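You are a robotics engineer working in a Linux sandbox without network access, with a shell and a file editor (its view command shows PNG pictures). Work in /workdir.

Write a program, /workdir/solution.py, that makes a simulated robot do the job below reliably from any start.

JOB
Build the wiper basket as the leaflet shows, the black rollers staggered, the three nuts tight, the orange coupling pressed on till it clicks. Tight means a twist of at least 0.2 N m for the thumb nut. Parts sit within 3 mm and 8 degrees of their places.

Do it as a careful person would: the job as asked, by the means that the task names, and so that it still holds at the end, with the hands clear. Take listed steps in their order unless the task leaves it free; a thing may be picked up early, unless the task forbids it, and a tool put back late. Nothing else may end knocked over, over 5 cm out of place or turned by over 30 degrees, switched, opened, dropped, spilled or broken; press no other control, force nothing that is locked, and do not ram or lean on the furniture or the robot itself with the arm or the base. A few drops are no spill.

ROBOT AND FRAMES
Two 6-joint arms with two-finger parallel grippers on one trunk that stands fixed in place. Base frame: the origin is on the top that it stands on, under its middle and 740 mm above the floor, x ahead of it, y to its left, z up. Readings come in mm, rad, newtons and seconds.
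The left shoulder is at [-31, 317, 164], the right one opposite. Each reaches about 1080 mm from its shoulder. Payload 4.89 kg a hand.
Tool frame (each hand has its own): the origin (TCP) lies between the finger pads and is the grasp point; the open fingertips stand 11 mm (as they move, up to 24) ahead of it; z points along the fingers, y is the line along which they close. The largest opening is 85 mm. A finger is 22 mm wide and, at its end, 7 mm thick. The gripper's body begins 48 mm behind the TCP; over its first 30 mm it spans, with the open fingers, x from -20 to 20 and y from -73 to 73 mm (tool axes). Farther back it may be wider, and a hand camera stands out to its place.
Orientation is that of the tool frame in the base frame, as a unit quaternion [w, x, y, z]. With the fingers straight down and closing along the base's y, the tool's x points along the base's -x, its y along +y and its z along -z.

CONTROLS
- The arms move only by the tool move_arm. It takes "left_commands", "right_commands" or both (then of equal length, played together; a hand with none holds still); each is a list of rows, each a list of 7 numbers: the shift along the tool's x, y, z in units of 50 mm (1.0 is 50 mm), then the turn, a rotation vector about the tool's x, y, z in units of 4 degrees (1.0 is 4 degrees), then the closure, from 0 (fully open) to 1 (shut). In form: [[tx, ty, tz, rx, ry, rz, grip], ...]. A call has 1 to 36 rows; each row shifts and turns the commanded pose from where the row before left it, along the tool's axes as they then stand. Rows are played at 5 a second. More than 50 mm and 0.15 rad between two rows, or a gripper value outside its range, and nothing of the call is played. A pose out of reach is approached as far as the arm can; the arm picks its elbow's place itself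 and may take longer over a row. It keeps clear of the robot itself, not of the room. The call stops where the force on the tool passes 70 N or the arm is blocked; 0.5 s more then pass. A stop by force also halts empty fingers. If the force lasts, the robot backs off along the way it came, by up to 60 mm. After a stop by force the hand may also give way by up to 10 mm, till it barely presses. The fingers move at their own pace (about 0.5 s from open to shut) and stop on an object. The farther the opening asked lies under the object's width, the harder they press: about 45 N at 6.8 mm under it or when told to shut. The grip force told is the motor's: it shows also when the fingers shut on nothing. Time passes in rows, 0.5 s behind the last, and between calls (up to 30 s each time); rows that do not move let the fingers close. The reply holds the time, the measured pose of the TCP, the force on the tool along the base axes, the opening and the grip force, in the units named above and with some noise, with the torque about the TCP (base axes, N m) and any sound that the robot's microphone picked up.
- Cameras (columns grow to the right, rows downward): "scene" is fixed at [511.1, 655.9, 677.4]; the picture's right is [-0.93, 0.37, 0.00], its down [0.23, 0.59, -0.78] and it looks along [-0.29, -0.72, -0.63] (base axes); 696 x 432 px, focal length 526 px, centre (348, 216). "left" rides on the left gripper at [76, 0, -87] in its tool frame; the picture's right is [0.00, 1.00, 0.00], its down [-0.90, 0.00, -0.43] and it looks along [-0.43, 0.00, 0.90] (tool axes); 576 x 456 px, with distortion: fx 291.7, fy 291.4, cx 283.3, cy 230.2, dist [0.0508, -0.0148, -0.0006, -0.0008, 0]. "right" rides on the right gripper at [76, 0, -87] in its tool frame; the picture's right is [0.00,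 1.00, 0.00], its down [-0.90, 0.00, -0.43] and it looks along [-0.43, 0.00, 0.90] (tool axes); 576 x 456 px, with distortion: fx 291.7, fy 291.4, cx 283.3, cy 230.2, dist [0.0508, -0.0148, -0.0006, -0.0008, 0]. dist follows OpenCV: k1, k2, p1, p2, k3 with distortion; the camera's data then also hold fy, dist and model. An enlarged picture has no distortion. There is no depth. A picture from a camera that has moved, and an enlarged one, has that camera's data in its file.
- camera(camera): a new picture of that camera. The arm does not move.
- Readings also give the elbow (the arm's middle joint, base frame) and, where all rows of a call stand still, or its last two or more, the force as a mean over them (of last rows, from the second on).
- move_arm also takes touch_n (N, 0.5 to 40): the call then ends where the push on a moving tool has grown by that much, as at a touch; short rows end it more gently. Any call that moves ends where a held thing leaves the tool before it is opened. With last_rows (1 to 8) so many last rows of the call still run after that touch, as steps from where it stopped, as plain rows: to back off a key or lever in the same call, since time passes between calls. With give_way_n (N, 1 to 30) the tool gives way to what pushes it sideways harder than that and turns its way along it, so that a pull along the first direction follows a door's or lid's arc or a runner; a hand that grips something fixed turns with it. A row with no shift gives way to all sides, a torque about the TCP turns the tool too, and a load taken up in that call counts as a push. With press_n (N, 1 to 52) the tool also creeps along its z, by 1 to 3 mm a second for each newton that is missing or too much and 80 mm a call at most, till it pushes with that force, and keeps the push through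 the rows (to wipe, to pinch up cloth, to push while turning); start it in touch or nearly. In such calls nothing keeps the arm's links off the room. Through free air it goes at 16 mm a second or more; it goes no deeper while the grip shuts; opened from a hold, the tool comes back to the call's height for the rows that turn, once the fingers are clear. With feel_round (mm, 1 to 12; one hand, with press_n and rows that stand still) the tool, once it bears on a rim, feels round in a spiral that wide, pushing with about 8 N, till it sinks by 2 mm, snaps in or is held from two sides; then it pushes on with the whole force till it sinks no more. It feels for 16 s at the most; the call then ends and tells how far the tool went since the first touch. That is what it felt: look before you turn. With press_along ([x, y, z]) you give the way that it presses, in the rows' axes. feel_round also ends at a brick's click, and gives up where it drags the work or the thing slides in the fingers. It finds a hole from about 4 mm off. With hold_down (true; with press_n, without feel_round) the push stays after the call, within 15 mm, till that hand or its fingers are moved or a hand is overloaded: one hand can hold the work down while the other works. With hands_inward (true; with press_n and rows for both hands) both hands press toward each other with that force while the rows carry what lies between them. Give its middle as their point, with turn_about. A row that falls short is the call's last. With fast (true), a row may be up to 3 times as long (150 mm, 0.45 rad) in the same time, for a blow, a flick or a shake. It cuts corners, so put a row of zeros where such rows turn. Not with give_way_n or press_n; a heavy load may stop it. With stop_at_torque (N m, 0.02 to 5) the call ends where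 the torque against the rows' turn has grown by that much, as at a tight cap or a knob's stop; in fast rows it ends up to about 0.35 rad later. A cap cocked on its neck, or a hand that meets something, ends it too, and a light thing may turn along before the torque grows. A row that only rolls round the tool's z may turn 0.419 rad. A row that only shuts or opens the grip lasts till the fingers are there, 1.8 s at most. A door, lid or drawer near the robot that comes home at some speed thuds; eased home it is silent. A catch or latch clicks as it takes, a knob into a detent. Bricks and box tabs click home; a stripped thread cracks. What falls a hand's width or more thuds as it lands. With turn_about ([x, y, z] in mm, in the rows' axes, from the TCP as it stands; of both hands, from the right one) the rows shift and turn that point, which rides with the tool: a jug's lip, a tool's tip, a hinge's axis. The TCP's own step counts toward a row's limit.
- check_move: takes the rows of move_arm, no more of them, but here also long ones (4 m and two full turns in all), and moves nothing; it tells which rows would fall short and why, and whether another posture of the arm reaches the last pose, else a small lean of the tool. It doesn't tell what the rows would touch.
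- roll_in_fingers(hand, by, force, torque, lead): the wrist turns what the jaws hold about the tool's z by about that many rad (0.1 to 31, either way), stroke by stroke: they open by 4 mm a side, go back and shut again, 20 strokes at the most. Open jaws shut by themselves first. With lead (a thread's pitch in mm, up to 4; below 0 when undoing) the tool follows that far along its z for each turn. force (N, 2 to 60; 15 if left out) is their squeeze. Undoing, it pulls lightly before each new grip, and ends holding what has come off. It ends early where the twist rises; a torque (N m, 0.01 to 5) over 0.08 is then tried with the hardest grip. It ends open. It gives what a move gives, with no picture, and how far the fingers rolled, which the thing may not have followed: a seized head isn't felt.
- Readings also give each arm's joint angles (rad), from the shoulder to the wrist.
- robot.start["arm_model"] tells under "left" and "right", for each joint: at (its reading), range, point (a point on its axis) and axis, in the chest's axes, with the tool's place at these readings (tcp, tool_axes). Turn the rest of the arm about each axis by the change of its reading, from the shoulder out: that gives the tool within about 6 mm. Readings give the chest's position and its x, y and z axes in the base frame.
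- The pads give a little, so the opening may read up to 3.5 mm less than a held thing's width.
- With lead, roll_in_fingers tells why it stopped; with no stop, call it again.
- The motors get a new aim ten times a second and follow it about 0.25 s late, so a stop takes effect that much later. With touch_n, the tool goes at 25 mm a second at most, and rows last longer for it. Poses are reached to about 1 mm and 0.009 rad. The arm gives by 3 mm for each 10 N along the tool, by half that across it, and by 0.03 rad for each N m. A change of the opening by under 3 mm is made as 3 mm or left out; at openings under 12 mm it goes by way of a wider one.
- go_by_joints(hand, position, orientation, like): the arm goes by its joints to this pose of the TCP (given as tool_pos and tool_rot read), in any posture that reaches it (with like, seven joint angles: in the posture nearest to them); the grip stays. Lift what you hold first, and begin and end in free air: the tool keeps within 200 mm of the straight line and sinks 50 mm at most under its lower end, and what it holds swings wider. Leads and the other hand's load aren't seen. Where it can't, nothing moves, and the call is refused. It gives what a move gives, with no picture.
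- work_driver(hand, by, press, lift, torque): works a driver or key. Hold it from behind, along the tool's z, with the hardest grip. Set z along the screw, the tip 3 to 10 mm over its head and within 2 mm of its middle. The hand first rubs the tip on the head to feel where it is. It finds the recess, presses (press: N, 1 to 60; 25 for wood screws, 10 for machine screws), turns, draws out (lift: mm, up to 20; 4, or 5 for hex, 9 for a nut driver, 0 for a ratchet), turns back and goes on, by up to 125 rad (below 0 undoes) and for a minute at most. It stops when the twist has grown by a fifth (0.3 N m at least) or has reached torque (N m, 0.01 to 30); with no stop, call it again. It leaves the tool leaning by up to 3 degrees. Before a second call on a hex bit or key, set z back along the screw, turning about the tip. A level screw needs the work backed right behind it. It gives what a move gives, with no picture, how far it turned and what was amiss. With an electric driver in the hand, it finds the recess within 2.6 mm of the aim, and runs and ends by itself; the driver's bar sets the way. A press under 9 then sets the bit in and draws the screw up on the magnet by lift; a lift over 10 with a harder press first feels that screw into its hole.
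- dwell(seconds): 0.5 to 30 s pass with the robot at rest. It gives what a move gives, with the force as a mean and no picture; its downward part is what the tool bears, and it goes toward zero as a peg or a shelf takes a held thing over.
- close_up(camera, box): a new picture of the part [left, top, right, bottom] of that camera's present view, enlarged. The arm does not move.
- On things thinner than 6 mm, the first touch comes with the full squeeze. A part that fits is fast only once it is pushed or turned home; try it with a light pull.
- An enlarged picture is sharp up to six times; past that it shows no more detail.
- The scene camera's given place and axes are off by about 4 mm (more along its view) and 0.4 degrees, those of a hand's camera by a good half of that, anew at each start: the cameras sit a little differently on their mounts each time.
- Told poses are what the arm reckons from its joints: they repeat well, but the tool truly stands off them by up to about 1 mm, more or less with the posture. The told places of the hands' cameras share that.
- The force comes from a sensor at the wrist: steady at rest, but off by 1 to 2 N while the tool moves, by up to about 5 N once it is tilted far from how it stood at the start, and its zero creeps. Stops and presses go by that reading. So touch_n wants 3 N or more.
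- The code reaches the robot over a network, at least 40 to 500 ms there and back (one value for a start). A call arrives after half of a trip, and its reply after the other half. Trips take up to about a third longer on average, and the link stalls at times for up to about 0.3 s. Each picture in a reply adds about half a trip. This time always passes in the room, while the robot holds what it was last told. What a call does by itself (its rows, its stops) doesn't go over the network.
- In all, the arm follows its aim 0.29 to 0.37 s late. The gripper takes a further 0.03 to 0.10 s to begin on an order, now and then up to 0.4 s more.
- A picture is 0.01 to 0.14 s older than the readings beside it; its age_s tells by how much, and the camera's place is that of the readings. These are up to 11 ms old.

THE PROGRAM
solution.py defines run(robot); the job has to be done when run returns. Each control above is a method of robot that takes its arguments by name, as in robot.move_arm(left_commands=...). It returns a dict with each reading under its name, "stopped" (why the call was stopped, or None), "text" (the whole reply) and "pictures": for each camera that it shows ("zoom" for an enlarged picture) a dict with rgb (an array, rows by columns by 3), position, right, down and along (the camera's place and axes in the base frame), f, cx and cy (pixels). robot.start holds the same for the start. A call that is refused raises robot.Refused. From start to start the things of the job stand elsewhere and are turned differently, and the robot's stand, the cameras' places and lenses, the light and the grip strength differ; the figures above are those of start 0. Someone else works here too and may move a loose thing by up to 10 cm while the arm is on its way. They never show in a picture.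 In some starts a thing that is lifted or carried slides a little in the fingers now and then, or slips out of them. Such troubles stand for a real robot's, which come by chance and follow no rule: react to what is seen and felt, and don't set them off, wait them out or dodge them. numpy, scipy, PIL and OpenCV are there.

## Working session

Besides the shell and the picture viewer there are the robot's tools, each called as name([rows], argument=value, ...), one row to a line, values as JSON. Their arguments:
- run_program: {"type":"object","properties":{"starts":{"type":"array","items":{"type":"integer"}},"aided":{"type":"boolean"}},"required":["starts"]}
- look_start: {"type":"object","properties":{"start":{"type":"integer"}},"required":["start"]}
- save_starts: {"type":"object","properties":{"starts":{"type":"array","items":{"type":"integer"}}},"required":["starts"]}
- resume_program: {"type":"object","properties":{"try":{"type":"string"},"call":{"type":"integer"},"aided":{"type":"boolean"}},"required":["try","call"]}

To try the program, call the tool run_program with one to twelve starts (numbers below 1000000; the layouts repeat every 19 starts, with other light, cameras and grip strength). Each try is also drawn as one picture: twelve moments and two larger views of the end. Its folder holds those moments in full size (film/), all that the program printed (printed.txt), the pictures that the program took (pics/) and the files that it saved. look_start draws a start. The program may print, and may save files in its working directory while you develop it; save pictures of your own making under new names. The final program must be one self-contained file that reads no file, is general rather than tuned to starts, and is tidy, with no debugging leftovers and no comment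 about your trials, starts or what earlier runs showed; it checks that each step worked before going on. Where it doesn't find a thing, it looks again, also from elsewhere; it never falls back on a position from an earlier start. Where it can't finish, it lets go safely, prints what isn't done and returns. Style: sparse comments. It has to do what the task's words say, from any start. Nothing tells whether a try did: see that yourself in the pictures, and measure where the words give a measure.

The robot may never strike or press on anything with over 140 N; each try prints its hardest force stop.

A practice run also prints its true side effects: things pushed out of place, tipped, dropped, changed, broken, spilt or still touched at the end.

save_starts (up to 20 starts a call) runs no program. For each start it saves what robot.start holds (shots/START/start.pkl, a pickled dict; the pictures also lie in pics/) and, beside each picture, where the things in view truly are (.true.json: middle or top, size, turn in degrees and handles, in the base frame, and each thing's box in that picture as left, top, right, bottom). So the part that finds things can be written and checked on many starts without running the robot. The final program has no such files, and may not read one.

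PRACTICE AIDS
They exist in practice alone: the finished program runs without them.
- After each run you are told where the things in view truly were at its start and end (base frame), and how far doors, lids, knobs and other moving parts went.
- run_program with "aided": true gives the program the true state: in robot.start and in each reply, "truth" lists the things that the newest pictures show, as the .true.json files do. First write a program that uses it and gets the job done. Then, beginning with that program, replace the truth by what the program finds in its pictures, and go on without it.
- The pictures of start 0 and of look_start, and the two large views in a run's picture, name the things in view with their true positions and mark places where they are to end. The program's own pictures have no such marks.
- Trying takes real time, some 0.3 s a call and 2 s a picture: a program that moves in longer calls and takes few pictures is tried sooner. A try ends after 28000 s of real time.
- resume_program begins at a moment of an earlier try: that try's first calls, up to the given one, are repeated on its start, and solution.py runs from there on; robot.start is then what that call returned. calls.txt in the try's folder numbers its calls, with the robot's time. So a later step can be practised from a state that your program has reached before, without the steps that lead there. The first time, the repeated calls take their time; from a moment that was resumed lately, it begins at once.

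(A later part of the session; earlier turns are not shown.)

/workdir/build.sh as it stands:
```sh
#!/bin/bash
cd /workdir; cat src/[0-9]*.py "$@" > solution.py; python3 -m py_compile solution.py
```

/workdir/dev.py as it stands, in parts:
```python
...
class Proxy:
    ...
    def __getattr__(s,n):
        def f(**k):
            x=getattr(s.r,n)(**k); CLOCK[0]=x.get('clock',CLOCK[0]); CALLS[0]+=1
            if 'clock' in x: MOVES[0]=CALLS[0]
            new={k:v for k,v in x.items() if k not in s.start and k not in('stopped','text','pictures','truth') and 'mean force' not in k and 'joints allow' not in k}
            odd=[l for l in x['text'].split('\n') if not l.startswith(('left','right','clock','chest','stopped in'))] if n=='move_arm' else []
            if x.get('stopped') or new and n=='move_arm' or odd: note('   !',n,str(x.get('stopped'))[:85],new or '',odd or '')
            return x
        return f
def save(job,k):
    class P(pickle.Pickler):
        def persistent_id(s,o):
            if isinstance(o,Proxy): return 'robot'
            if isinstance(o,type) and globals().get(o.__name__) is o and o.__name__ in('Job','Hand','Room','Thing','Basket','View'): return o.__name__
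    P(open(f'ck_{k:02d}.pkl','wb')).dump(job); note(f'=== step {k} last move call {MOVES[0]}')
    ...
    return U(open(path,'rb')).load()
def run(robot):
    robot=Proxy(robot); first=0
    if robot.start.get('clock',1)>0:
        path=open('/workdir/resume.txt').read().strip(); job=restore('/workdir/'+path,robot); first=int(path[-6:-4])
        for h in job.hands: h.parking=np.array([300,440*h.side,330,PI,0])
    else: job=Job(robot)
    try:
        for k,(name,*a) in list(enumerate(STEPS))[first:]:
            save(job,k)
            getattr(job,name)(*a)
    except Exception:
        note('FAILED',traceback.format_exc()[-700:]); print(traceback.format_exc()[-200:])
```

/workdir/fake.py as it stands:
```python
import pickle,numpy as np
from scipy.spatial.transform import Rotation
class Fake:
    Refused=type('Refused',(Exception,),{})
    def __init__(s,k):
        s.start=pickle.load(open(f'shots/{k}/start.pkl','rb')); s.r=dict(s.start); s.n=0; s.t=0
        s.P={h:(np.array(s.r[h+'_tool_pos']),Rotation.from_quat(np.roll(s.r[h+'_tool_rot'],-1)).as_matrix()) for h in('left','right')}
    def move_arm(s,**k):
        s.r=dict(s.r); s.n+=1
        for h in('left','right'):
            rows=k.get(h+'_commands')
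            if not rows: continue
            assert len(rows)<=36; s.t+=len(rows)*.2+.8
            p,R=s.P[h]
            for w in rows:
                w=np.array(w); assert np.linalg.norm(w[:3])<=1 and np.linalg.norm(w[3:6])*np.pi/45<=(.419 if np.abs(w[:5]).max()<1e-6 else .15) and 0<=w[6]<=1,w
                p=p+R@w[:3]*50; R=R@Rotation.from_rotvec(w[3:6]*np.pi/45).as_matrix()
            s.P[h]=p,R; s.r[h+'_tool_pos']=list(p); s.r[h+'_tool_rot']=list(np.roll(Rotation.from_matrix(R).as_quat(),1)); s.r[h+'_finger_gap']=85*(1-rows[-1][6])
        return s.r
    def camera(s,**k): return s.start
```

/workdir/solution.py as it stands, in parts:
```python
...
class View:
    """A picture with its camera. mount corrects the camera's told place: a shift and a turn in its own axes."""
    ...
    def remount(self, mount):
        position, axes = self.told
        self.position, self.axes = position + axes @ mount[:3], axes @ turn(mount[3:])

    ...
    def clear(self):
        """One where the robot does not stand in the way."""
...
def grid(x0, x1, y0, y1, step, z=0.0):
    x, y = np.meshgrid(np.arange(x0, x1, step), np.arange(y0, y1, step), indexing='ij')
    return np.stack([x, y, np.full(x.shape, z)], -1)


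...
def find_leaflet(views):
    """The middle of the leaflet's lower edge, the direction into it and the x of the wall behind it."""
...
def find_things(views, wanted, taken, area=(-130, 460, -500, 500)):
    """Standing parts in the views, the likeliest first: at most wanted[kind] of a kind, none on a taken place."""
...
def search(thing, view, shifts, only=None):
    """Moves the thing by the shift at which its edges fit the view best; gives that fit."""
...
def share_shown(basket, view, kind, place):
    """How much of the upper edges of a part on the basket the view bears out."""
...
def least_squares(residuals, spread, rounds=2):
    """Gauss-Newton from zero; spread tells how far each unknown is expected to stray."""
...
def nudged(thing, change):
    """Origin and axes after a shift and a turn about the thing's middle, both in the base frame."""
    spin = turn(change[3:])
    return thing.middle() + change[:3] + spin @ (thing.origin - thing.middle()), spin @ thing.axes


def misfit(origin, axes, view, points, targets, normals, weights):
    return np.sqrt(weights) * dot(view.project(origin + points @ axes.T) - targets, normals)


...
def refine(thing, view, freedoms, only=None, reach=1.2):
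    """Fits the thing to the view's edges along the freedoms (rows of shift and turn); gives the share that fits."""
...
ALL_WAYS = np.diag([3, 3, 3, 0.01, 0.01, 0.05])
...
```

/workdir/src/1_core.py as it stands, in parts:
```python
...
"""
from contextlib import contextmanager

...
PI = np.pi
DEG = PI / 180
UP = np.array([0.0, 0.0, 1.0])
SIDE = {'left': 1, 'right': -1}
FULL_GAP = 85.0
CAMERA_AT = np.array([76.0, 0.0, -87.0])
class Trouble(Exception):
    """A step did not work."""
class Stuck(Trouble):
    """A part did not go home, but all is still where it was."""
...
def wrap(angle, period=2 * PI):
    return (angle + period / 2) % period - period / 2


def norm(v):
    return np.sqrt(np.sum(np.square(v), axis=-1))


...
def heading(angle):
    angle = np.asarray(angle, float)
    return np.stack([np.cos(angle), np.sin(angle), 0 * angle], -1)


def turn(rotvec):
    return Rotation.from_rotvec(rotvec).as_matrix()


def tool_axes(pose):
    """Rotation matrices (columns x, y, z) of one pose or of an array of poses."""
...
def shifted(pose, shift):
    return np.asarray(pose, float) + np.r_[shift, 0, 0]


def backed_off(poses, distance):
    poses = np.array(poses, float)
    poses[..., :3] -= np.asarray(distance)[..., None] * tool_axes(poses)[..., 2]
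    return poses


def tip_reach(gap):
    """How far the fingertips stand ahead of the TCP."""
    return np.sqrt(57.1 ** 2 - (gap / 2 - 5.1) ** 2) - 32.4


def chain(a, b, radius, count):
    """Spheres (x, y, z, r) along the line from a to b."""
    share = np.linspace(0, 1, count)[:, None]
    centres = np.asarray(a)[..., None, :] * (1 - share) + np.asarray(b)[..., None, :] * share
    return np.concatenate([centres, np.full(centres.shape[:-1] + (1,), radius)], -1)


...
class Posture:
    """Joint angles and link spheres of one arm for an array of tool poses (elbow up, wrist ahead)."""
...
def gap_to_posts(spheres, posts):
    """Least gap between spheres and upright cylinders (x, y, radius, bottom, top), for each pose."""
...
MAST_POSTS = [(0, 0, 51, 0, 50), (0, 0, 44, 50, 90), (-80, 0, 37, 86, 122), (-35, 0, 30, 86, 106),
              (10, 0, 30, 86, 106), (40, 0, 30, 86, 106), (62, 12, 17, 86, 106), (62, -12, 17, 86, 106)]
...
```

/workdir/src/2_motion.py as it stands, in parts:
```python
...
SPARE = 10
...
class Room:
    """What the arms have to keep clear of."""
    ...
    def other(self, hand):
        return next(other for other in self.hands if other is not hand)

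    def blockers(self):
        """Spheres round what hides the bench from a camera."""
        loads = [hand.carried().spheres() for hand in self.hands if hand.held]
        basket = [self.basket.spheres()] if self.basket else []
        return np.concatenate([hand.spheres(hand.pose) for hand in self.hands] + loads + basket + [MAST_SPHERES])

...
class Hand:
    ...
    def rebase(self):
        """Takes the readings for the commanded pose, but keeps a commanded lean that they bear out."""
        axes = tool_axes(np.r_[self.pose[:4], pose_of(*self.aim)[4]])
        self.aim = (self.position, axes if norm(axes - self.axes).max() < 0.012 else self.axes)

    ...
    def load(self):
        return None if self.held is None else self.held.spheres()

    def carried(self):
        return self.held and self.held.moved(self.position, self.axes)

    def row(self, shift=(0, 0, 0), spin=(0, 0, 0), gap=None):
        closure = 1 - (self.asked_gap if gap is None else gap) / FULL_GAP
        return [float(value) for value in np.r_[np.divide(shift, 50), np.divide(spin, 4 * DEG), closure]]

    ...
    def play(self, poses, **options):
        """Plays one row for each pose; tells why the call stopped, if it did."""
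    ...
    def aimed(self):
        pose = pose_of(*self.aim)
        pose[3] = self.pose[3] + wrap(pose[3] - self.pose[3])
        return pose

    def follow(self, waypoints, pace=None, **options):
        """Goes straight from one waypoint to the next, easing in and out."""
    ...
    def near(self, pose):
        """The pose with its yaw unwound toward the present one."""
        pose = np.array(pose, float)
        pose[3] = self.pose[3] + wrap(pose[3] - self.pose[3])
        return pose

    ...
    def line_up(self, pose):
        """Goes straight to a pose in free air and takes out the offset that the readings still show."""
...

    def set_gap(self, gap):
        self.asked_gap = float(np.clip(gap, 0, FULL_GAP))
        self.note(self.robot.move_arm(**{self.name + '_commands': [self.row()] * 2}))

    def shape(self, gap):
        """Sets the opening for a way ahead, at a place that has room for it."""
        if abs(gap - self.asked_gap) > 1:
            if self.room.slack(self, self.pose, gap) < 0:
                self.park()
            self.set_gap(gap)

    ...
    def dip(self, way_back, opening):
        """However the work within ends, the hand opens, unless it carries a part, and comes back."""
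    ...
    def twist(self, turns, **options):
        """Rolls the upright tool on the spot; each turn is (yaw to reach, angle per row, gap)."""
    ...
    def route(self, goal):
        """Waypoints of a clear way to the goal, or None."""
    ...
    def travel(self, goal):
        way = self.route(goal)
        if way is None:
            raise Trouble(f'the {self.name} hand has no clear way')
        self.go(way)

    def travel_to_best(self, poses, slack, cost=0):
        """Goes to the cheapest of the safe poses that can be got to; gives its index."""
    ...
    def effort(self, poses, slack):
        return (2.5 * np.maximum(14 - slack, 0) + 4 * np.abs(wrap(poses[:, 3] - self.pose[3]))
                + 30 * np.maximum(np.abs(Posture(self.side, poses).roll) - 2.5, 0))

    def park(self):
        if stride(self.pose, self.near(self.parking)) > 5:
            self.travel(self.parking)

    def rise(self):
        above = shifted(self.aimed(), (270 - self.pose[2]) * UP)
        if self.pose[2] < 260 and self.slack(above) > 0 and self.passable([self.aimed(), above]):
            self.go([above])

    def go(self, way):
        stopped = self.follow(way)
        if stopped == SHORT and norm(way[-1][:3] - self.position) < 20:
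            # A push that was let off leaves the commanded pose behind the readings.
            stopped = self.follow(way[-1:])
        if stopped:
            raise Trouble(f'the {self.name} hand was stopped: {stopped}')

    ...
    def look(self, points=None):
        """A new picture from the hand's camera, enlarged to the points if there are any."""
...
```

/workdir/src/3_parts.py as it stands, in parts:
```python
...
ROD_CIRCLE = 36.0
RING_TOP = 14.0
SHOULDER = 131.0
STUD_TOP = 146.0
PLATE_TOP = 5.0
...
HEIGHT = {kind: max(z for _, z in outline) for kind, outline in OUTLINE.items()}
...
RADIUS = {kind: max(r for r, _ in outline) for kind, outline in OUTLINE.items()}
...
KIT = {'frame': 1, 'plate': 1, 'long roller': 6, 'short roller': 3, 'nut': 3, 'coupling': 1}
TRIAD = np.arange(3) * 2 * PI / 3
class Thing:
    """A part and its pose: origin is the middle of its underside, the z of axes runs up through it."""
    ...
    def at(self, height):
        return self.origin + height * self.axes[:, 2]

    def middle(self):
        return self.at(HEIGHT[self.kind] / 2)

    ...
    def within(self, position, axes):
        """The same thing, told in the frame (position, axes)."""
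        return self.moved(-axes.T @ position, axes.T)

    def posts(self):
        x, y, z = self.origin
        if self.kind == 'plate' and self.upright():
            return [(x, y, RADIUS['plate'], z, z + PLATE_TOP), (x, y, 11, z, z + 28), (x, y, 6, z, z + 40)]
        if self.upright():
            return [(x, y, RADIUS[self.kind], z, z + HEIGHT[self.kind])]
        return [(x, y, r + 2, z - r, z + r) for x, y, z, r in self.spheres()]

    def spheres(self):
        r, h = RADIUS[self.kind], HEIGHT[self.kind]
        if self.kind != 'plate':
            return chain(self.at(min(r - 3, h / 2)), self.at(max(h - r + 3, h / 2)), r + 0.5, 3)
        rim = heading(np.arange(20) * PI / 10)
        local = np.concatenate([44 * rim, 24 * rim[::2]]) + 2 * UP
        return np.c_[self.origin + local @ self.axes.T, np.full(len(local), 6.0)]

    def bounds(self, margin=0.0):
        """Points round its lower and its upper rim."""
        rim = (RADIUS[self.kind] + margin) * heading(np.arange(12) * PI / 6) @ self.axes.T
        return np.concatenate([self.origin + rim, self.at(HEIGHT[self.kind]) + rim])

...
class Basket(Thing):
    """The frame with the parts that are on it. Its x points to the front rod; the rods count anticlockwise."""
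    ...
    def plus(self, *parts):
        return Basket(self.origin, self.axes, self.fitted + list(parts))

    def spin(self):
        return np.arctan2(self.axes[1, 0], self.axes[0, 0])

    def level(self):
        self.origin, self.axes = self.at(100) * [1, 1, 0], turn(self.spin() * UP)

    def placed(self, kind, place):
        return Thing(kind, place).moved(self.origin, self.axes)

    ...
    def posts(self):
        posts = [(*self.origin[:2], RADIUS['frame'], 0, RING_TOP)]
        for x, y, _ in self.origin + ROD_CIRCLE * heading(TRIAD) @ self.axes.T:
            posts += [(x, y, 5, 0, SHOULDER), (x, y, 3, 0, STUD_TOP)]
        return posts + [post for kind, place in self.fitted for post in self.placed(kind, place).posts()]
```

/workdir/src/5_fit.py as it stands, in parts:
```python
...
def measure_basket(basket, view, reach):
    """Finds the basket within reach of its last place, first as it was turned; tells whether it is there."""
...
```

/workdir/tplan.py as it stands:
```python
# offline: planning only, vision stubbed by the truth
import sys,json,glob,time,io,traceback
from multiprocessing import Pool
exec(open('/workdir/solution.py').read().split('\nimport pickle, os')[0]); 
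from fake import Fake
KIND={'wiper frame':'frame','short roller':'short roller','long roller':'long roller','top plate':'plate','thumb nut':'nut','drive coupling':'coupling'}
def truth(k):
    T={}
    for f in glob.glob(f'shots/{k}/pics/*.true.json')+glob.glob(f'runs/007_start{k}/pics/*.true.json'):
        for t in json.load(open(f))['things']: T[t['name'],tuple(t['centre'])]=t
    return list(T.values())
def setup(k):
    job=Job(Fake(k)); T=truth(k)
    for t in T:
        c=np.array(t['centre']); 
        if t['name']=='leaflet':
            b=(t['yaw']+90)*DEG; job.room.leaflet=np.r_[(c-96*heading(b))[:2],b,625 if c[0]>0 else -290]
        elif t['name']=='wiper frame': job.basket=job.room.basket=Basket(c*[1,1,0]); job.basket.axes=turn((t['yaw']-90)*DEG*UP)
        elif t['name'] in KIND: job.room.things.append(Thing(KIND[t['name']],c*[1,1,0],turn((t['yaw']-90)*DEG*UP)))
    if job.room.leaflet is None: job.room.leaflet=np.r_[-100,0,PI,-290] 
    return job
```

```bash
cd /workdir && python3 - <<'E'
p='src/3_parts.py'
s=open(p).read()
a=s.index("    def spheres(self):\n        return np.concatenate([chain([x, y, low"); b=s.index("    def posts(self):\n        posts = [(*self")
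s=s[:a]+'''    def feet(self):
        return self.origin + ROD_CIRCLE * heading(TRIAD) @ self.axes.T

    def spheres(self):
        return np.concatenate([*chain(self.feet() + RING_TOP * UP, self.feet() + STUD_TOP * UP, 5, 14)]
                              + [self.placed(*part).spheres() for part in self.fitted])

'''+s[b:]
s=s.replace("for x, y, _ in self.origin + ROD_CIRCLE * heading(TRIAD) @ self.axes.T:","for x, y, _ in self.feet():")
open(p,'w').write(s)
E
cat > src/6_job.py <<'E'


# ---------------------------------------------------------------- the job

# How a standing part is taken: its width there, the height of the grip's middle, how far the fingertips
# reach past that, and the height that they have to stay above.
GRIP = {'long roller': (26, 35, 10, 0), 'short roller': (26, 16, 9, 0), 'nut': (26.5, 10.5, 6, 0),
        'coupling': (25, 14, 8, 0), 'plate': (22, 19, 9, PLATE_TOP)}
YAWS = np.arange(-180, 180, 10) * DEG
TILTS = np.array([0, -12, 12, -22, 22, -30, 30, -38, 38]) * DEG
CLEAR = 16
SWING = 42 * DEG
NUT_OPEN = 34
NUT_START = STUD_TOP - 3.5
NUT_SEAT = SHOULDER + PLATE_TOP
NUT_GRIP = tip_reach(26) + 5
TIGHT = 0.31
HUB_TOP = SHOULDER + 28
STUB_TOP = SHOULDER + 40
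COUPLING_REST = HUB_TOP + 7
TRIES = 8


def rod_place(rod, height):
    return ROD_CIRCLE * heading(TRIAD[rod]) + height * UP


def poses_at(place, yaws):
    return np.array([[*place, yaw, 0] for yaw in yaws])


def grasp_poses(thing, yaws, tilts):
    width, height, bite, floor = GRIP[thing.kind]
    poses = np.c_[np.zeros((len(yaws), 3)), yaws, tilts]
    height = np.maximum(height, floor + 2.5 + bite * np.cos(tilts) + 11 * np.abs(np.sin(tilts)))
    poses[:, :3] = thing.origin + np.outer(height, UP) - (tip_reach(width) - bite) * tool_axes(poses)[..., 2]
    return poses


def carrying(held, place, yaws):
    """Tool poses that hold the part upright with its underside at the place."""
    yaws = np.asarray(yaws, float)
    poses = np.zeros(yaws.shape + (5,))
    poses[..., 3], poses[..., 4] = yaws, np.arctan2(-held.axes[0, 2], -held.axes[2, 2])
    poses[..., :3] = place - tool_axes(poses) @ held.origin
    return poses


class Job:
    def __init__(self, robot):
        self.robot = robot
        self.room = Room()
        self.hands = [Hand(robot, name, self.room) for name in SIDE]
        self.basket = None
        self.underway = None
        self.missed = []
        self.lost = True
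        self.tries = self.jams = 0
        self.todo = []
        for layer in range(3):
            for rod in range(3):
                kind = 'short roller' if rod == layer else 'long roller'
                self.todo.append((f'{kind} on rod {rod + 1} in layer {layer + 1}', Job.fit_roller, kind, rod))
        self.todo.append(('top plate on the rods', Job.fit_plate))
        for rod in range(3):
            self.todo += [(f'nut on rod {rod + 1}', Job.fit_nut, rod),
                          (f'nut on rod {rod + 1} tight', Job.screw_down, rod)]
        self.todo += [('coupling on the hub', Job.fit_coupling), ('coupling pressed home', Job.press_coupling)]

    def work(self):
        """Takes the steps in their order; after trouble it looks for all things anew and takes the step again."""
        while self.todo and self.tries < TRIES:
            name, step, *arguments = self.todo[0]
            checkpoint(self)  #dev
            try:
                if self.lost:
                    self.locate()
                else:
                    step(self, *arguments)
            except (Trouble, self.robot.Refused) as trouble:
                print(f'Trouble with "{name}": {trouble}.')
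                note('TROUBLE', name, trouble)
                self.tries += 1
                self.jams += isinstance(trouble, Stuck)
                self.lost = not isinstance(trouble, Stuck)

    def step_done(self):
        del self.todo[0]
        self.underway = None
        self.tries = self.jams = 0

    def finish(self):
        """Puts down what is still held and takes the hands away."""
        for hand in self.hands:
            with suppress(Trouble, self.robot.Refused):
                if hand.held:
                    self.set_aside(hand, lambda hand, held: True)
        for hand in self.hands:
            with suppress(Trouble, self.robot.Refused):
                hand.rise()
                hand.park()

    def holder(self):
        return next((hand for hand in self.hands if hand.held), None)

    # ------------------------------------------------------------ looking

    def locate(self):
        room = self.room
        for hand in self.hands:
            hand.rise()
        if self.basket is None:
            self.prepare()
        else:
            self.seek_basket()
            used = ['frame'] + [kind for kind, _ in self.basket.fitted] + [h.held.kind for h in self.hands if h.held]
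            wanted = {kind: count - used.count(kind) for kind, count in KIT.items()}
            room.things = find_things(self.survey(), wanted, [self.basket]) if any(wanted.values()) else []
        note('things', *[f'{t.kind[:4]} {t.origin[0]:.0f},{t.origin[1]:.0f} {t.score:.2f};' for t in room.things])
        self.lost = False

    def survey(self):
        """Views of the whole bench, from other places at each try."""
        for hand in sorted(self.hands, key=lambda hand: -abs(hand.pose[1])):
            hand.park()
        views = [View(self.robot.camera(camera='scene')['pictures']['scene'], blockers=self.room.blockers())]
        ahead, swerve = [(0, 0), (0, 0), (60, 0.4), (25, -0.4)][self.tries % 4]
        for hand in self.hands:
            s = hand.side
            hand.shape(0 if hand.held else FULL_GAP)
            for pose in ([175 + ahead, 110 * s, 340, (swerve - PI / 2) * s, 5 * DEG],
                         [150 + ahead, -20 * s, 340, (swerve + PI / 2) * s, -25 * DEG]):
                way = hand.route(pose)
                if way:
                    hand.go(way)
                    views.append(hand.look())
            hand.park()
        return views

    def prepare(self):
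        room = self.room
        room.basket = None
        views = self.survey()
        room.leaflet = find_leaflet(views)
        things = find_things(views, KIT, [])
        frames = [thing for thing in things if thing.kind == 'frame']
        if room.leaflet is None or not frames:
            raise Trouble('the leaflet or the frame is not to be seen')
        room.things = [thing for thing in things if thing.kind != 'frame']
        room.basket = basket = Basket(frames[0].origin)
        for hand in sorted(self.hands, key=lambda hand: -hand.side * self.side_of('nut')):
            self.calibrate(hand, basket)
        front = room.leaflet[2] + PI
        basket.axes = turn((front + wrap(basket.spin() - front, 2 * PI / 3)) * UP)
        self.basket = basket
        self.tries = 0

    def side_of(self, kind):
        return np.sign(sum(thing.origin[1] for thing in self.room.things if thing.kind == kind))

    def viewpoints(self, hand, height):
        """Safe poses from which the hand looks down on the frame, in the order of the wrist's roll."""
        for shift in (0, 30, 60, 100):
            place = self.room.basket.origin * [1, 1, 0] + shift * np.array([0.8, 0.6 * hand.side, 0.5]) + height * UP
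            poses = poses_at(place, YAWS)
            poses = poses[self.room.slack(hand, poses, load=hand.load()) > SPARE]
            if len(poses) >= 18:
                break
        if not len(poses):
            raise Trouble(f'the {hand.name} hand cannot look at the frame')
        return poses[np.argsort(Posture(hand.side, poses).roll)]

    def calibrate(self, hand, basket):
        """Finds how the camera truly sits on the hand, from views of the frame at several turns of the wrist."""
        self.room.other(hand).park()
        poses, sightings = self.viewpoints(hand, 185), []
        for pose in poses[np.round(np.linspace(0.08, 0.92, 4) * (len(poses) - 1)).astype(int)]:
            hand.travel(pose)
            view = hand.look(basket.bounds(6))
            basket.level()
            measure(basket, view, spin=not sightings)
            refine(basket, view, ALL_WAYS, reach=2.0)
            fit = refine(basket, view, ALL_WAYS)
            note('cal', fit, pic=(view, basket))
            if fit > 0.6:
                sightings.append((view, basket.pairs))
        if len(sightings) < 3:
            raise Trouble('the frame is not where it was seen')
        basket.level()

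        def misfits(x):
            for view, _ in sightings:
                view.remount(x[:6])
            origin, axes = nudged(basket, np.r_[x[6:8], 0, 0, 0, x[8]])
            return 0.2 * np.concatenate([misfit(origin, axes, view, *pairs) for view, pairs in sightings])

        x = least_squares(misfits, [3, 3, 3, 0.004, 0.004, 0.004, 5, 5, 0.05], 3)
        note('mount', hand.name, len(sightings), x[:3], np.std(misfits(x)))
        if np.std(misfits(x)) > 0.6:
            raise Trouble('the views of the frame do not agree')
        hand.mount = x[:6]
        basket.origin, basket.axes = nudged(basket, np.r_[x[6:8], 0, 0, 0, x[8]])

    def find_basket(self, hand):
        if not measure_basket(self.basket, hand.look(self.basket.bounds(5)), 12):
            raise Trouble('the frame is not where it was')

    def has_arrived(self, view, reach=12):
        """Whether the view shows the part that is underway in its place; if so, the step is done."""
        basket, trial = self.basket, self.basket.plus(self.underway)
        found = measure_basket(trial, view, reach)
        note(' shown', found and share_shown(trial, view, *self.underway))
        if not found or share_shown(trial, view, *self.underway) < 0.62:
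            return False
        basket.origin, basket.axes, basket.fitted = trial.origin, trial.axes, trial.fitted
        self.step_done()
        return True

    def confirm(self, hand):
        if not self.has_arrived(hand.look(self.basket.bounds(5))):
            raise Trouble('the part is not to be seen in its place')

    def seek_basket(self):
        """Finds the basket anew from above, and whether a part that has left the hand came to its place."""
        basket = self.basket
        hand = min(self.hands, key=lambda hand: (hand.held is not None, norm(hand.position - basket.origin)))
        self.room.other(hand).park()
        hand.shape(FULL_GAP)
        found = False
        for height, reach, share in ((270, 115, 0.5), (230, 12, 0.25), (230, 12, 0.75)):
            poses = self.viewpoints(hand, height)
            hand.travel(poses[int((share + 0.13 * self.tries) % 1 * len(poses))])
            view = hand.look(basket.bounds(reach))
            doubt = self.underway and not self.holder()
            if doubt and self.has_arrived(view, reach):
                return
            found |= measure_basket(basket, view, reach)
            if found and not doubt:
                return
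        if not found:
            raise Trouble('the frame is not to be found')
        self.underway = None

    def find_held(self, hand):
        """Measures how the part sits between the fingers."""
        x, y, z = hand.axes.T
        ways = [np.r_[3 * x, 0, 0, 0], np.r_[3 * z, 0, 0, 0], np.r_[y, 0, 0, 0], np.r_[0, 0, 0, 0.05 * y]]
        if hand.held.kind == 'plate':
            axis = hand.carried().axes[:, 2]
            ways += [np.r_[0, 0, 0, 0.05 * axis], np.r_[0, 0, 0, 0.01 * np.cross(y, axis)]]
        view = hand.look(hand.carried().bounds(8))
        view.load = None
        tried = []
        for reach, lean in ((0, 0), (10, 0), (10, 0.15), (10, -0.15), (10, 0.3), (10, -0.3)):
            held = hand.carried()
            held.origin, held.axes = nudged(held, np.r_[0, 0, 0, lean * y])
            search(held, view, grid(-reach, reach + 0.1, -reach, reach + 0.1, 1.0).reshape(-1, 3) @ [x, z, y])
            tried.append((refine(held, view, np.array(ways), reach=1.5), held))
            if tried[-1][0] > 0.7:
                break
        fit, held = max(tried, key=lambda entry: entry[0])
        note(' held', fit, len(tried), (held.middle() - hand.carried().middle()) @ hand.axes, (held.axes[:, 2] - hand.carried().axes[:, 2]) @ hand.axes / DEG, pic=(view, held))
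        if fit > 0.45:
            hand.held = held.within(hand.position, hand.axes)
        return fit > 0.45

    # ------------------------------------------------------------ picking

    def grips(self, hand, thing, yaws, tilts):
        """For each way of taking the thing: the grasp, the pose that points the fingers at it, and the slack."""
        grasps = grasp_poses(thing, yaws, tilts)
        hovers = backed_off(grasps, np.maximum((64 - grasps[:, 2]) / np.cos(tilts) + 24, 45))
        slack = self.room.slack(hand, np.linspace(grasps, hovers, 3), GRIP[thing.kind][0] + CLEAR, skip=thing)
        return grasps, hovers, slack.min(0)

    def best_grips(self, hand, thing, suits):
        """The best few safe ways of taking the thing that suit what follows, as (yaw, tilt)."""
        grasps, hovers, slack = self.grips(hand, thing, *(a.ravel() for a in np.meshgrid(YAWS, TILTS)))
        sight = chain(thing.middle(), hovers[:, :3] + tool_axes(hovers) @ CAMERA_AT, 10, 12)[:, 1:]
        hidden = gap_to_posts(sight, MAST_POSTS + self.basket.posts()) < 0
        cost = hand.effort(hovers, slack) + 50 * np.abs(grasps[:, 4]) + 25 * hidden
        verdicts, chosen = {}, []
        for grasp in grasps[[i for i in np.argsort(cost) if slack[i] > 1]]:
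            key = tuple(grasp[3 if thing.kind == 'plate' else 4:])
            if key not in verdicts:
                verdicts[key] = suits(hand, thing.within(grasp[:3], tool_axes(grasp)))
            if verdicts[key]:
                chosen.append(grasp[3:])
            if len(chosen) == 12 or chosen and len(verdicts) > 5:
                break
        return np.array(chosen)

    def choose(self, kind, suits):
        """A part of this kind, a hand and ways of taking it; places where a pick has failed come last."""
        def cost(thing):
            misses = sum(norm(thing.origin - place) < 12 for place in self.missed)
            return norm(thing.origin - self.basket.origin) + 500 * misses

        things = sorted((thing for thing in self.room.things if thing.kind == kind), key=cost)
        for test in (suits, lambda hand, held: True):
            for thing in things:
                for hand in sorted(self.hands, key=lambda h: -h.side * (thing.origin[1] + 70 * self.side_of(kind))):
                    ways = self.best_grips(hand, thing, test)
                    if len(ways):
                        return hand, thing, ways
        raise Trouble(f'no {kind} is in reach' if things else f'no {kind} is to be seen')

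    def pick(self, hand, thing, ways):
        width = GRIP[thing.kind][0]
        self.missed.append(thing.origin)
        self.room.other(hand).park()
        hand.shape(width + CLEAR)
        _, hovers, slack = self.grips(hand, thing, *ways.T)
        i = hand.travel_to_best(hovers, slack, 100 * np.roll(np.arange(len(ways)), 4 * max(self.tries - 1, 0)))
        note('hover', hand.name, thing.kind, thing.origin[:2], ways[i] / DEG, slack[i])
        view = hand.look(thing.bounds(12))
        fit = measure(thing, view, spin=thing.kind == 'plate')
        note(' seen', fit, thing.origin - self.missed[-1], pic=(view, thing))
        if fit < 0.5:
            raise Trouble(f'the {thing.kind} is not where it was')
        grasp, hover, _ = (a[0] for a in self.grips(hand, thing, *ways[i, :, None]))
        grasp, hover = hand.near(grasp), hand.near(hover)
        with hand.dip([hover], width + CLEAR):
            hand.line_up(hover + 0.3 * (grasp - hover))
            hand.approach(grasp)
            hand.set_gap(0)
            note(' gap', hand.gap, hand.force, hand.position - grasp[:3])
            if abs(hand.gap - width) > 4:
                raise Trouble(f'the fingers did not close on the {thing.kind}')
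            self.room.things.remove(thing)
            self.missed.pop()
            hand.held = thing.within(hand.position, hand.axes)
            hand.held.origin[1] = 0

    def set_aside(self, hand, suits):
        """Stands the held part on a free spot from which it can be taken in a way that suits."""
        room, kind = self.room, hand.held.kind
        spots = grid(140, 331, -240, 241, 20.0).reshape(-1, 3)
        posts = MAST_POSTS + [post for thing in room.things + [self.basket] for post in thing.posts()]
        free = gap_to_posts(np.c_[spots + 2 * UP, np.full(len(spots), RADIUS[kind])][:, None], posts)
        cost = (norm(spots - self.basket.origin - [60, 0, 0]) + 0.3 * norm(spots - hand.position)
                + 6 * np.maximum(65 - free, 0))
        for spot in spots[[i for i in np.argsort(cost) if free[i] > 30]][:40]:
            paths = np.array([carrying(hand.held, spot + z * UP, YAWS) for z in (60, 30, 0)])
            slack = room.slack(hand, paths, hand.gap + CLEAR).min(0)
            if slack.max() > 4 and any(len(self.best_grips(h, Thing(kind, spot), suits)) for h in self.hands):
                break
        else:
            raise Trouble(f'there is no free spot for the {kind}')
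        room.other(hand).park()
        yaw = YAWS[hand.travel_to_best(paths[0], slack)]
        note('aside', spot, yaw / DEG)
        self.find_held(hand)
        above, low, down = (hand.near(carrying(hand.held, spot + z * UP, yaw)) for z in (60, 10, -6))
        with hand.dip([above], GRIP[kind][0] + CLEAR):
            hand.approach(low)
            hand.follow([down], pace=1, touch_n=3)
            thing, hand.held = hand.carried(), None
            note(' down', thing.origin - spot, hand.force)
            room.things.append(Thing(kind, thing.origin * [1, 1, 0], turn(np.arctan2(*thing.axes[1::-1, 0]) * UP)))

    def fetch(self, kind, place, options):
        """Takes a part and brings it to one of the poses that options offers; gives the hand that holds it."""
        def suits(hand, held):
            return options(hand, held)[1].max() > 1

        for _ in range(5):
            hand = self.holder()
            if hand is None:
                hand, thing, ways = self.choose(kind, suits)
                self.pick(hand, thing, ways)
            poses, slack, cost = options(hand, hand.held)
            if slack.max() > 0:
                self.underway = kind, place
                self.room.other(hand).park()
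                i = hand.travel_to_best(poses, slack, cost)
                note('ready', hand.pose[3:] / DEG, slack[i])
                if self.find_held(hand):
                    self.find_basket(hand)
                    if options(hand, hand.held)[1][i] > -1:
                        return hand
                    continue
            self.set_aside(hand, suits)
        raise Trouble(f'the {kind} cannot be brought to its place')

    def holding(self, hand, place, yaws=None):
        """Tool poses that hold the part at a place of the basket; after repeated jams, a little beside it."""
        beside = 0.9 * heading(2.4 * self.jams) * (self.jams > 1)
        place = self.basket.placed(hand.held.kind, place + beside).origin
        return carrying(hand.held, place, hand.aimed()[3] if yaws is None else yaws)

    def on_rod(self, held, rod, height, yaws):
        return carrying(held, self.basket.placed(held.kind, rod_place(rod, height)).origin, yaws)

    # ------------------------------------------------------------ rollers

    def roller_depths(self, hand, held, rod, seat, yaws):
        """For each yaw, how far down the rod the hand can take the roller, and the slack above the rod."""
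        heights = np.linspace(STUD_TOP + 18, seat + 1, 20)
        paths = np.array([self.on_rod(held, rod, z, yaws) for z in heights])
        slack = np.minimum.accumulate(np.minimum(*(self.room.slack(hand, paths, gap) for gap in (26, 38))))
        return heights[np.maximum((slack > 1).sum(0) - 1, 0)], slack[0]

    def fit_roller(self, kind, rod):
        seat = RING_TOP + sum(HEIGHT[k] for k, place in self.basket.fitted if norm(place - rod_place(rod, place[2])) < 1)

        def options(hand, held):
            lows, slack = self.roller_depths(hand, held, rod, seat, YAWS)
            return self.on_rod(held, rod, STUD_TOP + 18, YAWS), np.where(lows < seat + 66, slack, -9), lows

        hand = self.fetch(kind, rod_place(rod, seat), options)
        low = self.roller_depths(hand, hand.held, rod, seat, [hand.aimed()[3]])[0][0]
        top, entry, down = (self.holding(hand, rod_place(rod, z)) for z in (STUD_TOP + 18, STUD_TOP + 5, low))
        with hand.dip([top], 38):
            hand.line_up(entry)
            note(' entry', hand.pose[:3] - entry[:3], hand.force, 'fall', low - seat)
            hand.follow([down], pace=5, touch_n=12)
            note(' down', hand.pose[:3] - down[:3], hand.force)
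            if hand.pose[2] > down[2] + 12:
                raise Stuck('it does not go down the rod')
            hand.held = None
        self.confirm(hand)

    # ------------------------------------------------------------ plate

    def plate_yaws(self, held):
        """The three yaws at which the held plate's holes match the rods."""
        hole = tool_axes(carrying(held, np.zeros(3), 0.0)) @ held.axes[:, 0]
        return self.basket.spin() - np.arctan2(hole[1], hole[0]) + TRIAD

    def fit_plate(self):
        basket, room = self.basket, self.room

        def options(hand, held):
            yaws = self.plate_yaws(held)
            looks, above, down = (carrying(held, basket.at(z), yaws) for z in (STUD_TOP + 25, STUD_TOP + 25, SHOULDER))
            looks[:, :3] -= 75 * heading(yaws)
            slack = room.slack(hand, [looks, above], 22, held.spheres()).min(0)
            return looks, np.minimum(slack, room.slack(hand, down, 22 + CLEAR)), 0

        hand = self.fetch('plate', SHOULDER * UP, options)
        yaw = hand.pose[3] + wrap(self.plate_yaws(hand.held)[0] - hand.pose[3], 2 * PI / 3)
        top, entry, down = (self.holding(hand, z * UP, yaw) for z in (STUD_TOP + 25, STUD_TOP + 4, SHOULDER - 3))
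        hand.go([top])
        with hand.dip([top], 22 + CLEAR):
            hand.line_up(entry)
            note(' entry', hand.pose[:3] - entry[:3], hand.force)
            hand.follow([down], pace=1.6, touch_n=7)
            note(' down', hand.pose[:3] - down[:3], hand.force, hand.torque)
            if hand.pose[2] > down[2] + 5.5:
                raise Stuck('it does not go over the studs')
            hand.held = None
        self.confirm(hand)

    # ------------------------------------------------------------ nuts

    def sweeps(self, hand, rod):
        """The two sets of poses through which the hand can turn this rod's nut past the hub, and their slack."""
        place = self.basket.placed('nut', rod_place(rod, NUT_SEAT + NUT_GRIP)).origin
        yaws = self.basket.spin() + TRIAD[rod] + np.linspace(SWING, -SWING, 5)
        sweeps = np.array([poses_at(place, yaws), poses_at(place, yaws + PI)])
        slack = self.room.slack(hand, [sweeps, backed_off(sweeps, 40)], NUT_OPEN, skip=self.basket).min((0, 2))
        steady = [np.abs(np.diff(Posture(hand.side, sweep).roll)).max() < 1 for sweep in sweeps]
        return sweeps, np.where(steady, slack, -9)

    def pressed_turn(self, hand, sweep):
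        """Turns the nut under a light push, so that it takes the thread."""
        start, end = sweep[[0, -1], 3]
        hand.twist([(start, 1, 0)] * 3 + [(end, 7 * DEG, 0)] + [(end, 1, 0)] * 2, press_n=5)

    def fit_nut(self, rod):
        def options(hand, held):
            sweeps, slack = self.sweeps(hand, rod)
            poses = self.on_rod(held, rod, STUD_TOP + 22, sweeps[:, 0, 3])
            return poses, np.where(np.abs(poses[:, 4]) < 4 * DEG, slack, -9), 0

        hand = self.fetch('nut', rod_place(rod, NUT_START), options)
        sweep = min(self.sweeps(hand, rod)[0], key=lambda sweep: abs(wrap(sweep[0, 3] - hand.pose[3])))
        top, entry, down = (self.holding(hand, rod_place(rod, STUD_TOP + z)) for z in (22, 3, -8))
        with hand.dip([top], NUT_OPEN):
            hand.line_up(entry)
            note(' entry', hand.pose[:3] - entry[:3], hand.force, hand.held.origin)
            hand.follow([down], pace=1, touch_n=4)
            note(' touch', hand.pose[:3] - down[:3], hand.force, hand.torque)
            if hand.pose[2] > down[2] + 5.8:
                raise Stuck('it does not sink onto the stud')
            self.pressed_turn(hand, sweep)
            note(' turned', hand.position - down[:3], hand.force)
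            hand.held = None
        self.confirm(hand)

    def pins(self, hand, sweep):
        """Poses in which shut fingers hover over the ring, clear of the other hand's sweep; before them; slack."""
        basket = self.basket
        lows = np.array([[*basket.placed('frame', 41 * heading(way) + (RING_TOP + 8) * UP).origin,
                          basket.spin() + way + aside * DEG, tilt * DEG]
                         for way in TRIAD + PI / 3 for aside in range(-60, 61, 15) for tilt in (35, 45, 55, 65)])
        lows[:, :3] -= tool_axes(lows) @ [11, 0, tip_reach(0)]
        hovers = backed_off(lows, 60)
        slack = self.room.slack(hand, np.linspace(lows, hovers, 3), 0, beside=[*sweep, *backed_off(sweep[::2], 40)])
        return lows, hovers, np.minimum(slack.min(0), self.room.slack(hand, shifted(lows, -8 * UP), 0, skip=basket))

    def plan_turning(self, rod):
        """The hand that turns the nut, and its sweep, that leave the most room for the other hand."""
        plans = [(min(slack, self.pins(self.room.other(hand), sweep)[2].max()) + 0.01 * (hand.pose[2] < 300), hand, sweep)
                 for hand in self.hands for sweep, slack in zip(*self.sweeps(hand, rod)) if slack > 0]
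        note('plans', *[plan[0] for plan in plans])
        slack, hand, sweep = max(plans, key=lambda plan: plan[0], default=(0, None, None))
        if slack <= 0:
            raise Trouble('there is no room for both hands at the basket')
        return hand, sweep

    def screw_down(self, rod):
        """One hand holds the frame down, which would else turn along, while the other screws the nut tight."""
        hand, sweep = self.plan_turning(rod)
        helper = self.room.other(hand)
        helper.park()
        helper.shape(0)
        hand.shape(NUT_OPEN)
        hand.travel(backed_off(sweep[0], 40))
        self.find_basket(hand)
        lows, hovers, slack = self.pins(helper, sweep)
        i = helper.travel_to_best(hovers, slack, 20 * lows[:, 4])
        note('pin', helper.name, lows[i, :3], lows[i, 3:] / DEG, slack[i])
        with helper.dip([lows[i], hovers[i]], 0):
            helper.approach(lows[i])
            helper.hold_down(20)
            self.find_basket(hand)
            sweep = min(self.sweeps(hand, rod)[0], key=lambda sweep: abs(wrap(sweep[0, 3] - hand.pose[3])))
            with hand.dip([backed_off(sweep[0], 40)], NUT_OPEN):
                hand.line_up(backed_off(sweep[0], 25))
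                hand.approach(sweep[0])
                self.run_down(hand, sweep)
                self.tighten(hand, sweep)
        helper.park()
        seated = self.basket.plus()
        seated.fitted[-1] = 'nut', rod_place(rod, NUT_SEAT)
        view = hand.look(seated.bounds(5))
        found = measure_basket(seated, view, 12)
        note(' seated', share_shown(seated, view, *seated.fitted[-1]))
        if not found or share_shown(seated, view, *seated.fitted[-1]) < 0.6:
            raise Trouble('the nut is not to be seen down on the plate')
        self.basket.fitted = seated.fitted
        self.step_done()

    def run_down(self, hand, sweep):
        start, end = sweep[[0, -1], 3]
        if self.tries:
            self.pressed_turn(hand, sweep)
            hand.set_gap(NUT_OPEN)
            hand.line_up(sweep[-1])
        for count, step in [(3, 0.2 if self.tries else 0.4)] * 5 + [(2, 0.2)] * 18:
            stroke = [(start, 0.4, NUT_OPEN), (start, 1, NUT_OPEN), (start, 1, 0),
                      (end, step, 0), (end, 1, 0), (end, 1, NUT_OPEN)]
            stopped = hand.twist(stroke * count, stop_at_torque=0.15)
            note('  run', hand.position - sweep[0, :3], hand.force, hand.torque[2] * 100, hand.gap, hand.reply[self.room.other(hand).name + '_contact_force'][2])
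            if stopped:
                return hand.set_gap(NUT_OPEN)
        raise Stuck('the nut does not come down')

    def tighten(self, hand, sweep):
        """Turns on in small steps, with the twist read at rest."""
        start, end = sweep[[0, -1], 3]
        for _ in range(5):
            hand.twist([(start, 0.4, NUT_OPEN), (start, 1, NUT_OPEN)])
            zero, twists = hand.torque[2], []
            hand.twist([(start, 1, 0)] * 2)
            for yaw in np.linspace(start, end, 22)[1:]:
                hand.twist([(yaw, 2 * DEG, 0)] + [(yaw, 1, 0)] * 2)
                twists.append(hand.torque[2] - zero)
                if twists[-1] > TIGHT:
                    break
            note(' twists', np.array(twists) * 100, hand.force, hand.gap)
            hand.set_gap(NUT_OPEN)
            if max(twists) > TIGHT - 0.03:
                return
        raise Stuck('the nut does not get tight')

    # ------------------------------------------------------------ coupling

    def fit_coupling(self):
        def options(hand, held):
            above, down = (carrying(held, self.basket.at(z), YAWS) for z in (STUB_TOP + 20, HUB_TOP))
            return above, self.room.slack(hand, [above, down], 25 + CLEAR).min(0), 0

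        hand = self.fetch('coupling', COUPLING_REST * UP, options)
        top, entry, down = (self.holding(hand, z * UP) for z in (STUB_TOP + 20, STUB_TOP + 4, HUB_TOP))
        with hand.dip([top], 25 + CLEAR):
            hand.line_up(entry)
            note(' entry', hand.pose[:3] - entry[:3], hand.force)
            hand.follow([down], pace=1, touch_n=5)
            note(' down', hand.pose[:3] - down[:3], hand.force)
            if hand.pose[2] > down[2] + 9.5:
                raise Stuck('it does not sink onto the stub')
            hand.held = None
        self.confirm(hand)

    def press_coupling(self):
        """Pushes on the coupling's top with shut fingers, harder step by step, till it clicks."""
        def pushing(yaws):
            return poses_at(self.basket.at(HUB_TOP + HEIGHT['coupling'] + tip_reach(0)), yaws)

        def slack(hand):
            return self.room.slack(hand, [poses, backed_off(poses, 30)], 0, skip=self.basket).min(0)

        poses = pushing(YAWS)
        hand = max(self.hands, key=lambda hand: (slack(hand).max() > SPARE, -norm(hand.position - poses[0, :3])))
        self.room.other(hand).park()
        hand.travel_to_best(backed_off(poses, 30), slack(hand))
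        self.find_basket(hand)
        hand.set_gap(0)
        home, clicked = pushing([hand.aimed()[3]])[0], False
        with hand.dip([backed_off(home, 30)], 0):
            hand.line_up(backed_off(home, 14))
            zero = hand.force[2]
            hand.follow([backed_off(home, -3)], pace=1, touch_n=4)
            note(' touch', hand.position - home[:3], hand.force)
            push = hand.aimed()
            while not clicked and hand.force[2] - zero < 40 and push[2] > home[2] - 20:
                push = backed_off(push, -2)
                hand.note(self.robot.move_arm(**{hand.name + '_commands': [hand.row((0, 0, z)) for z in (1, 1, 0, 0)]}))
                clicked = 'heard' in hand.reply
                note(' push', hand.position - home[:3], hand.force)
            hand.rebase()
            if hand.pose[2] > home[2] + 1:
                raise Stuck('it does not click home')
        hand.set_gap(FULL_GAP)
        self.confirm_seat(hand, HUB_TOP * UP)

    def confirm_seat(self, hand, place):
        """Sees that the last part has come down to this place."""
        seated = self.basket.plus()
        seated.fitted[-1] = seated.fitted[-1][0], place
        view = hand.look(seated.bounds(5))
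        found = measure_basket(seated, view, 12)
        note(' seated', share_shown(seated, view, *seated.fitted[-1]))
        if not found or share_shown(seated, view, *seated.fitted[-1]) < 0.6:
            raise Trouble('the part is not to be seen down on its seat')
        self.basket.fitted = seated.fitted
        self.step_done()


def run(robot):
    job = Job(robot)
    job.work()
    job.finish()
    if job.todo:
        print('Not done: ' + '; '.join(name for name, *_ in job.todo) + '.')
    else:
        print('The wiper basket is built.')
E
python3 - <<'E'
def sub(path, a, b, n=1):
    s=open(path).read(); assert s.count(a)>=1, (path,a); open(path,'w').write(s.replace(a,b,n))
sub('/workdir/src/1_core.py','import contextmanager','import contextmanager, suppress')
sub('/workdir/src/1_core.py',"return np.asarray(pose, float) + np.r_[shift, 0, 0]","return np.asarray(pose, float) + np.r_[shift, 0, 0]")
j='/workdir/src/6_job.py'
s=open(j).read()
a=s.index("        seated = self.basket.plus()\n        seated.fitted[-1] = 'nut'"); b=s.index("    def run_down")
s=s[:a]+"        self.confirm_seat(hand, rod_place(rod, NUT_SEAT))\n\n"+s[b:]
a=s.index("    def confirm_seat"); b=s.index("\ndef run(robot)")
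body=s[a:b]; s=s[:a].rstrip('\n')+'\n\n'+s[b:]
s=s.replace("    def seek_basket",body.rstrip('\n')+"\n\n    def seek_basket")
open(j,'w').write(s)
sub('/workdir/src/2_motion.py','''    def set_gap(self''','''    def approach(self, pose):
        """Goes slowly to a pose near things, none of which it should touch."""
        if self.follow([self.near(pose)], pace=6, touch_n=7):
            raise Trouble(f'the {self.name} hand met something')

    def hold_down(self, force):
        """Lowers the fingertips onto what is just below them and keeps pushing."""
        zero, start = self.force[2], self.aimed()
        self.follow([shifted(start, -13 * UP)], pace=1.5, touch_n=4)
        note(' pin touch', self.position - start[:3], self.force)
        self.play([self.aimed()] * 6, press_n=force, press_along=[float(c) for c in -UP @ self.axes], hold_down=True)
        note(' pinned', self.position - start[:3], self.force)
        if self.force[2] - zero < force / 2:
            raise Trouble(f'the {self.name} hand found nothing to hold down')

    def set_gap(self''')
E
python3 - <<'E'
s=open('/workdir/dev.py').read()
a=s.index('def save(job,k):')
s=s[:a]+'''CK=[0]
def checkpoint(job):
    class P(pickle.Pickler):
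        def persistent_id(s,o):
            if isinstance(o,Proxy): return 'robot'
            if isinstance(o,type) and globals().get(o.__name__) is o and o.__name__ in('Job','Hand','Room','Thing','Basket','View'): return o.__name__
            if callable(o) and getattr(o,'__qualname__','').startswith('Job.'): return o.__qualname__
    P(open(f'ck_{CK[0]:02d}.pkl','wb')).dump(job); note(f'=== ck {CK[0]} call {CALLS[0]}/{MOVES[0]}', 'LOCATE' if job.lost else job.todo[0][0]); CK[0]+=1
def restore(path,robot):
    class U(pickle.Unpickler):
        def persistent_load(s,p): return robot if p=='robot' else eval(p)
    return U(open(path,'rb')).load()
_run,_Job=run,Job
def patch(job): pass
def run(robot):
    robot=Proxy(robot)
    try:
        if robot.start.get('clock',1)>0:
            job=restore('/workdir/'+open('/workdir/resume.txt').read().strip(),robot); patch(job)
            job.work(); job.finish(); print('left',len(job.todo))
        else: _run(robot)
    except Exception:
        note('FAILED',traceback.format_exc()[-900:]); print(traceback.format_exc()[-200:])
    note('END')
'''
s=s.replace("""if x.get('stopped') or new and n=='move_arm' or odd: note('   !',n,str(x.get('stopped'))[:85],new or '',odd or '')""",
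"""st=str(x.get('stopped')); known='changed by as much' in st or 'torque' in st
            if known: note('   ! touch' if 'changed by as much' in st else '   ! torque')
            elif x.get('stopped'): note('   !',n,st[:250])
            if odd: note('   !',odd)""")
open('/workdir/dev.py','w').write(s)
E
cat > t3.py <<'E'
exec(open('tplan.py').read())
import types
LOG=[]
def note(*a,pic=None):
    if a[0] in('hover','aside','pin','plans','TROUBLE'): LOG.append(a)
def checkpoint(job):
    name,step,*a=job.todo[0]
    kind={'fit_roller':a and a[0],'fit_plate':'plate','fit_nut':'nut','fit_coupling':'coupling'}.get(step.__name__)
    if kind and not job.holder() and not any(t.kind==kind for t in job.room.things): job.room.things.append(Thing(kind,[300,job.side_of(kind)*200 or 200,0]))
measure=refine=search=share_shown=lambda *a,**k:0.8
Hand.look=lambda s,p=None:types.SimpleNamespace(load=None)
def hd(s,f): pass
Hand.hold_down=hd
Job.run_down=Job.tighten=lambda s,h,sw:None
_note=Hand.note
def nt(s,r):
    _note(s,r)
    if s.gap<1 and getattr(s,'picking',0) or getattr(s,'held',None): s.gap=24
Hand.note=nt
_pick=Job.pick
def pick(s,h,*a):
    h.picking=1; _pick(s,h,*a); h.picking=0
Job.pick=pick
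TRIES=1
LEAF={0:[-98,-104,3.28,-330],3:[-106,28,3.07,-330],4:[-70,36,3.1,-280],11:[-114,16,3.1,-335]}
def one(k):
    LOG.clear(); job=setup(k); t=time.time(); err=''; job.lost=False
    if k in LEAF: job.room.leaflet=np.array(LEAF[k],float)
    try:
        for h in sorted(job.hands,key=lambda h:-abs(h.pose[1])): h.park()
        for h in job.hands:
            P=job.viewpoints(h,185); err+=f'{len(P)}@{P[0,2]:.0f} '
            for p in P[np.round(np.linspace(0.08, 0.92, 4) * (len(P) - 1)).astype(int)]: h.travel(p)
            h.park()
        job.work()
    except Exception as e: err+=traceback.format_exc()[-400:]
    br=' '.join(f'{a[1][0]}{a[3][1]:.0f}/{a[4]:.0f}' for a in LOG if a[0]=='pin')
    return f"{k:2d} left {len(job.todo)} asides {sum(a[0]=='aside' for a in LOG)} {br} sim {job.robot.t:.0f} cpu {time.time()-t:.0f} {err}"
for o in Pool(2).imap(one,[int(a) for a in sys.argv[1:]] or range(19)): print(o,flush=True)
E
sed -i "s/^exec(open('\/workdir\/solution.py').read().split('\\\\nimport pickle, os')\[0\]); /exec(open('\/workdir\/solution.py').read().split('\\\\nimport pickle, os')[0])/" tplan.py; ./build.sh dev.py && export OMP_NUM_THREADS=1 && time python3 t3.py 0 4 11 2
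```

```text
 0 left 15 asides 0  sim 134 cpu 19 34@185 34@235 
 4 left 0 asides 1 l45/7 r55/7 r55/7 sim 641 cpu 13 33@185 34@185 
11 left 0 asides 1 r45/7 r45/7 r45/7 sim 588 cpu 8 34@185 34@185 
 2 left 0 asides 3 r45/5 r45/3 r45/5 sim 675 cpu 9 34@185 34@185 
real	0m28.286s
user	0m46.894s
sys	0m2.287s
```

```bash
cd /workdir && sed -i "s/    br=' '.join/    err+=str([a[1:] for a in LOG if a[0]=='TROUBLE'] or '')\n    br=' '.join/" t3.py && export OMP_NUM_THREADS=1 && python3 t3.py 0; cat > t10.py <<'E'
exec(open('tplan.py').read())
np.set_printoptions(precision=0,suppress=True,linewidth=250)
job=setup(0); b=job.basket; print(b.origin,b.spin()/DEG, job.room.leaflet)
for h in job.hands: h.park()
for L in (job.room.leaflet.copy(),np.array([-98,-104,3.28,-330])):
  job.room.leaflet=L
  h=job.hands[1]
  for rod in range(3):
    for tilt in (0,22):
      P=poses_at(b.placed('nut',rod_place(rod,180)).origin,YAWS); P[:,4]=tilt*DEG
      s=job.room.slack(h,P,26); w=np.array(job.room.why)
      print(rod,tilt,s.max().round(),w[:,s.argmax()])
E
python3 t10.py; grep -a -o 'leaflet middle[^;]*' runs/027_start0/*.txt | head -2; python3 -c "
import json,glob
for f in glob.glob('/workdir/shots/0/pics/*.true.json'):
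    print([t for t in json.load(open(f))['things'] if t['name']=='leaflet'])"
```

```text
Trouble with "long roller on rod 1 in layer 2": the right hand has no clear way.
 0 left 15 asides 0  sim 134 cpu 18 34@185 34@235 [('long roller on rod 1 in layer 2', Trouble('the right hand has no clear way'))]
[124. -42.   0.] -24.0 [-100.    0.    3. -290.]
0 0 14.0 [270. 215. 161.  62. 466.  82.  71.  83. 145.  14.]
0 22 12.0 [263. 218. 138.  50. 463.  87.  39.  99. 144.  12.]
1 0 14.0 [306. 254. 180.  62. 466.  53.  23.  93. 174.  14.]
1 22 12.0 [315. 275. 197.  49. 463.  52.  15. 115. 172.  12.]
2 0 14.0 [253. 173. 152.  62. 466.  49.  32.  92. 142.  14.]
2 22 12.0 [248. 201. 128.  50. 463.  50.  25.  92. 137.  12.]
0 0 1.0 [270. 215. 161.  62. 466.  82.  71.   1. 145.  14.]
0 22 12.0 [222. 150.  91.  72. 463.  78. 100.  21. 137.  12.]
1 0 -5.0 [306. 254. 180.  62. 466.  53.  23.  -5. 174.  14.]
1 22 9.0 [300. 208. 153.  75. 463.  50.  71.   9. 178.  12.]
2 0 -5.0 [254. 193. 152.  62. 466.  49.  27.  -5. 136.  14.]
2 22 12.0 [227. 140. 101.  75. 463.  56.  65.  14. 141.  12.]
[]
[]
[]
```

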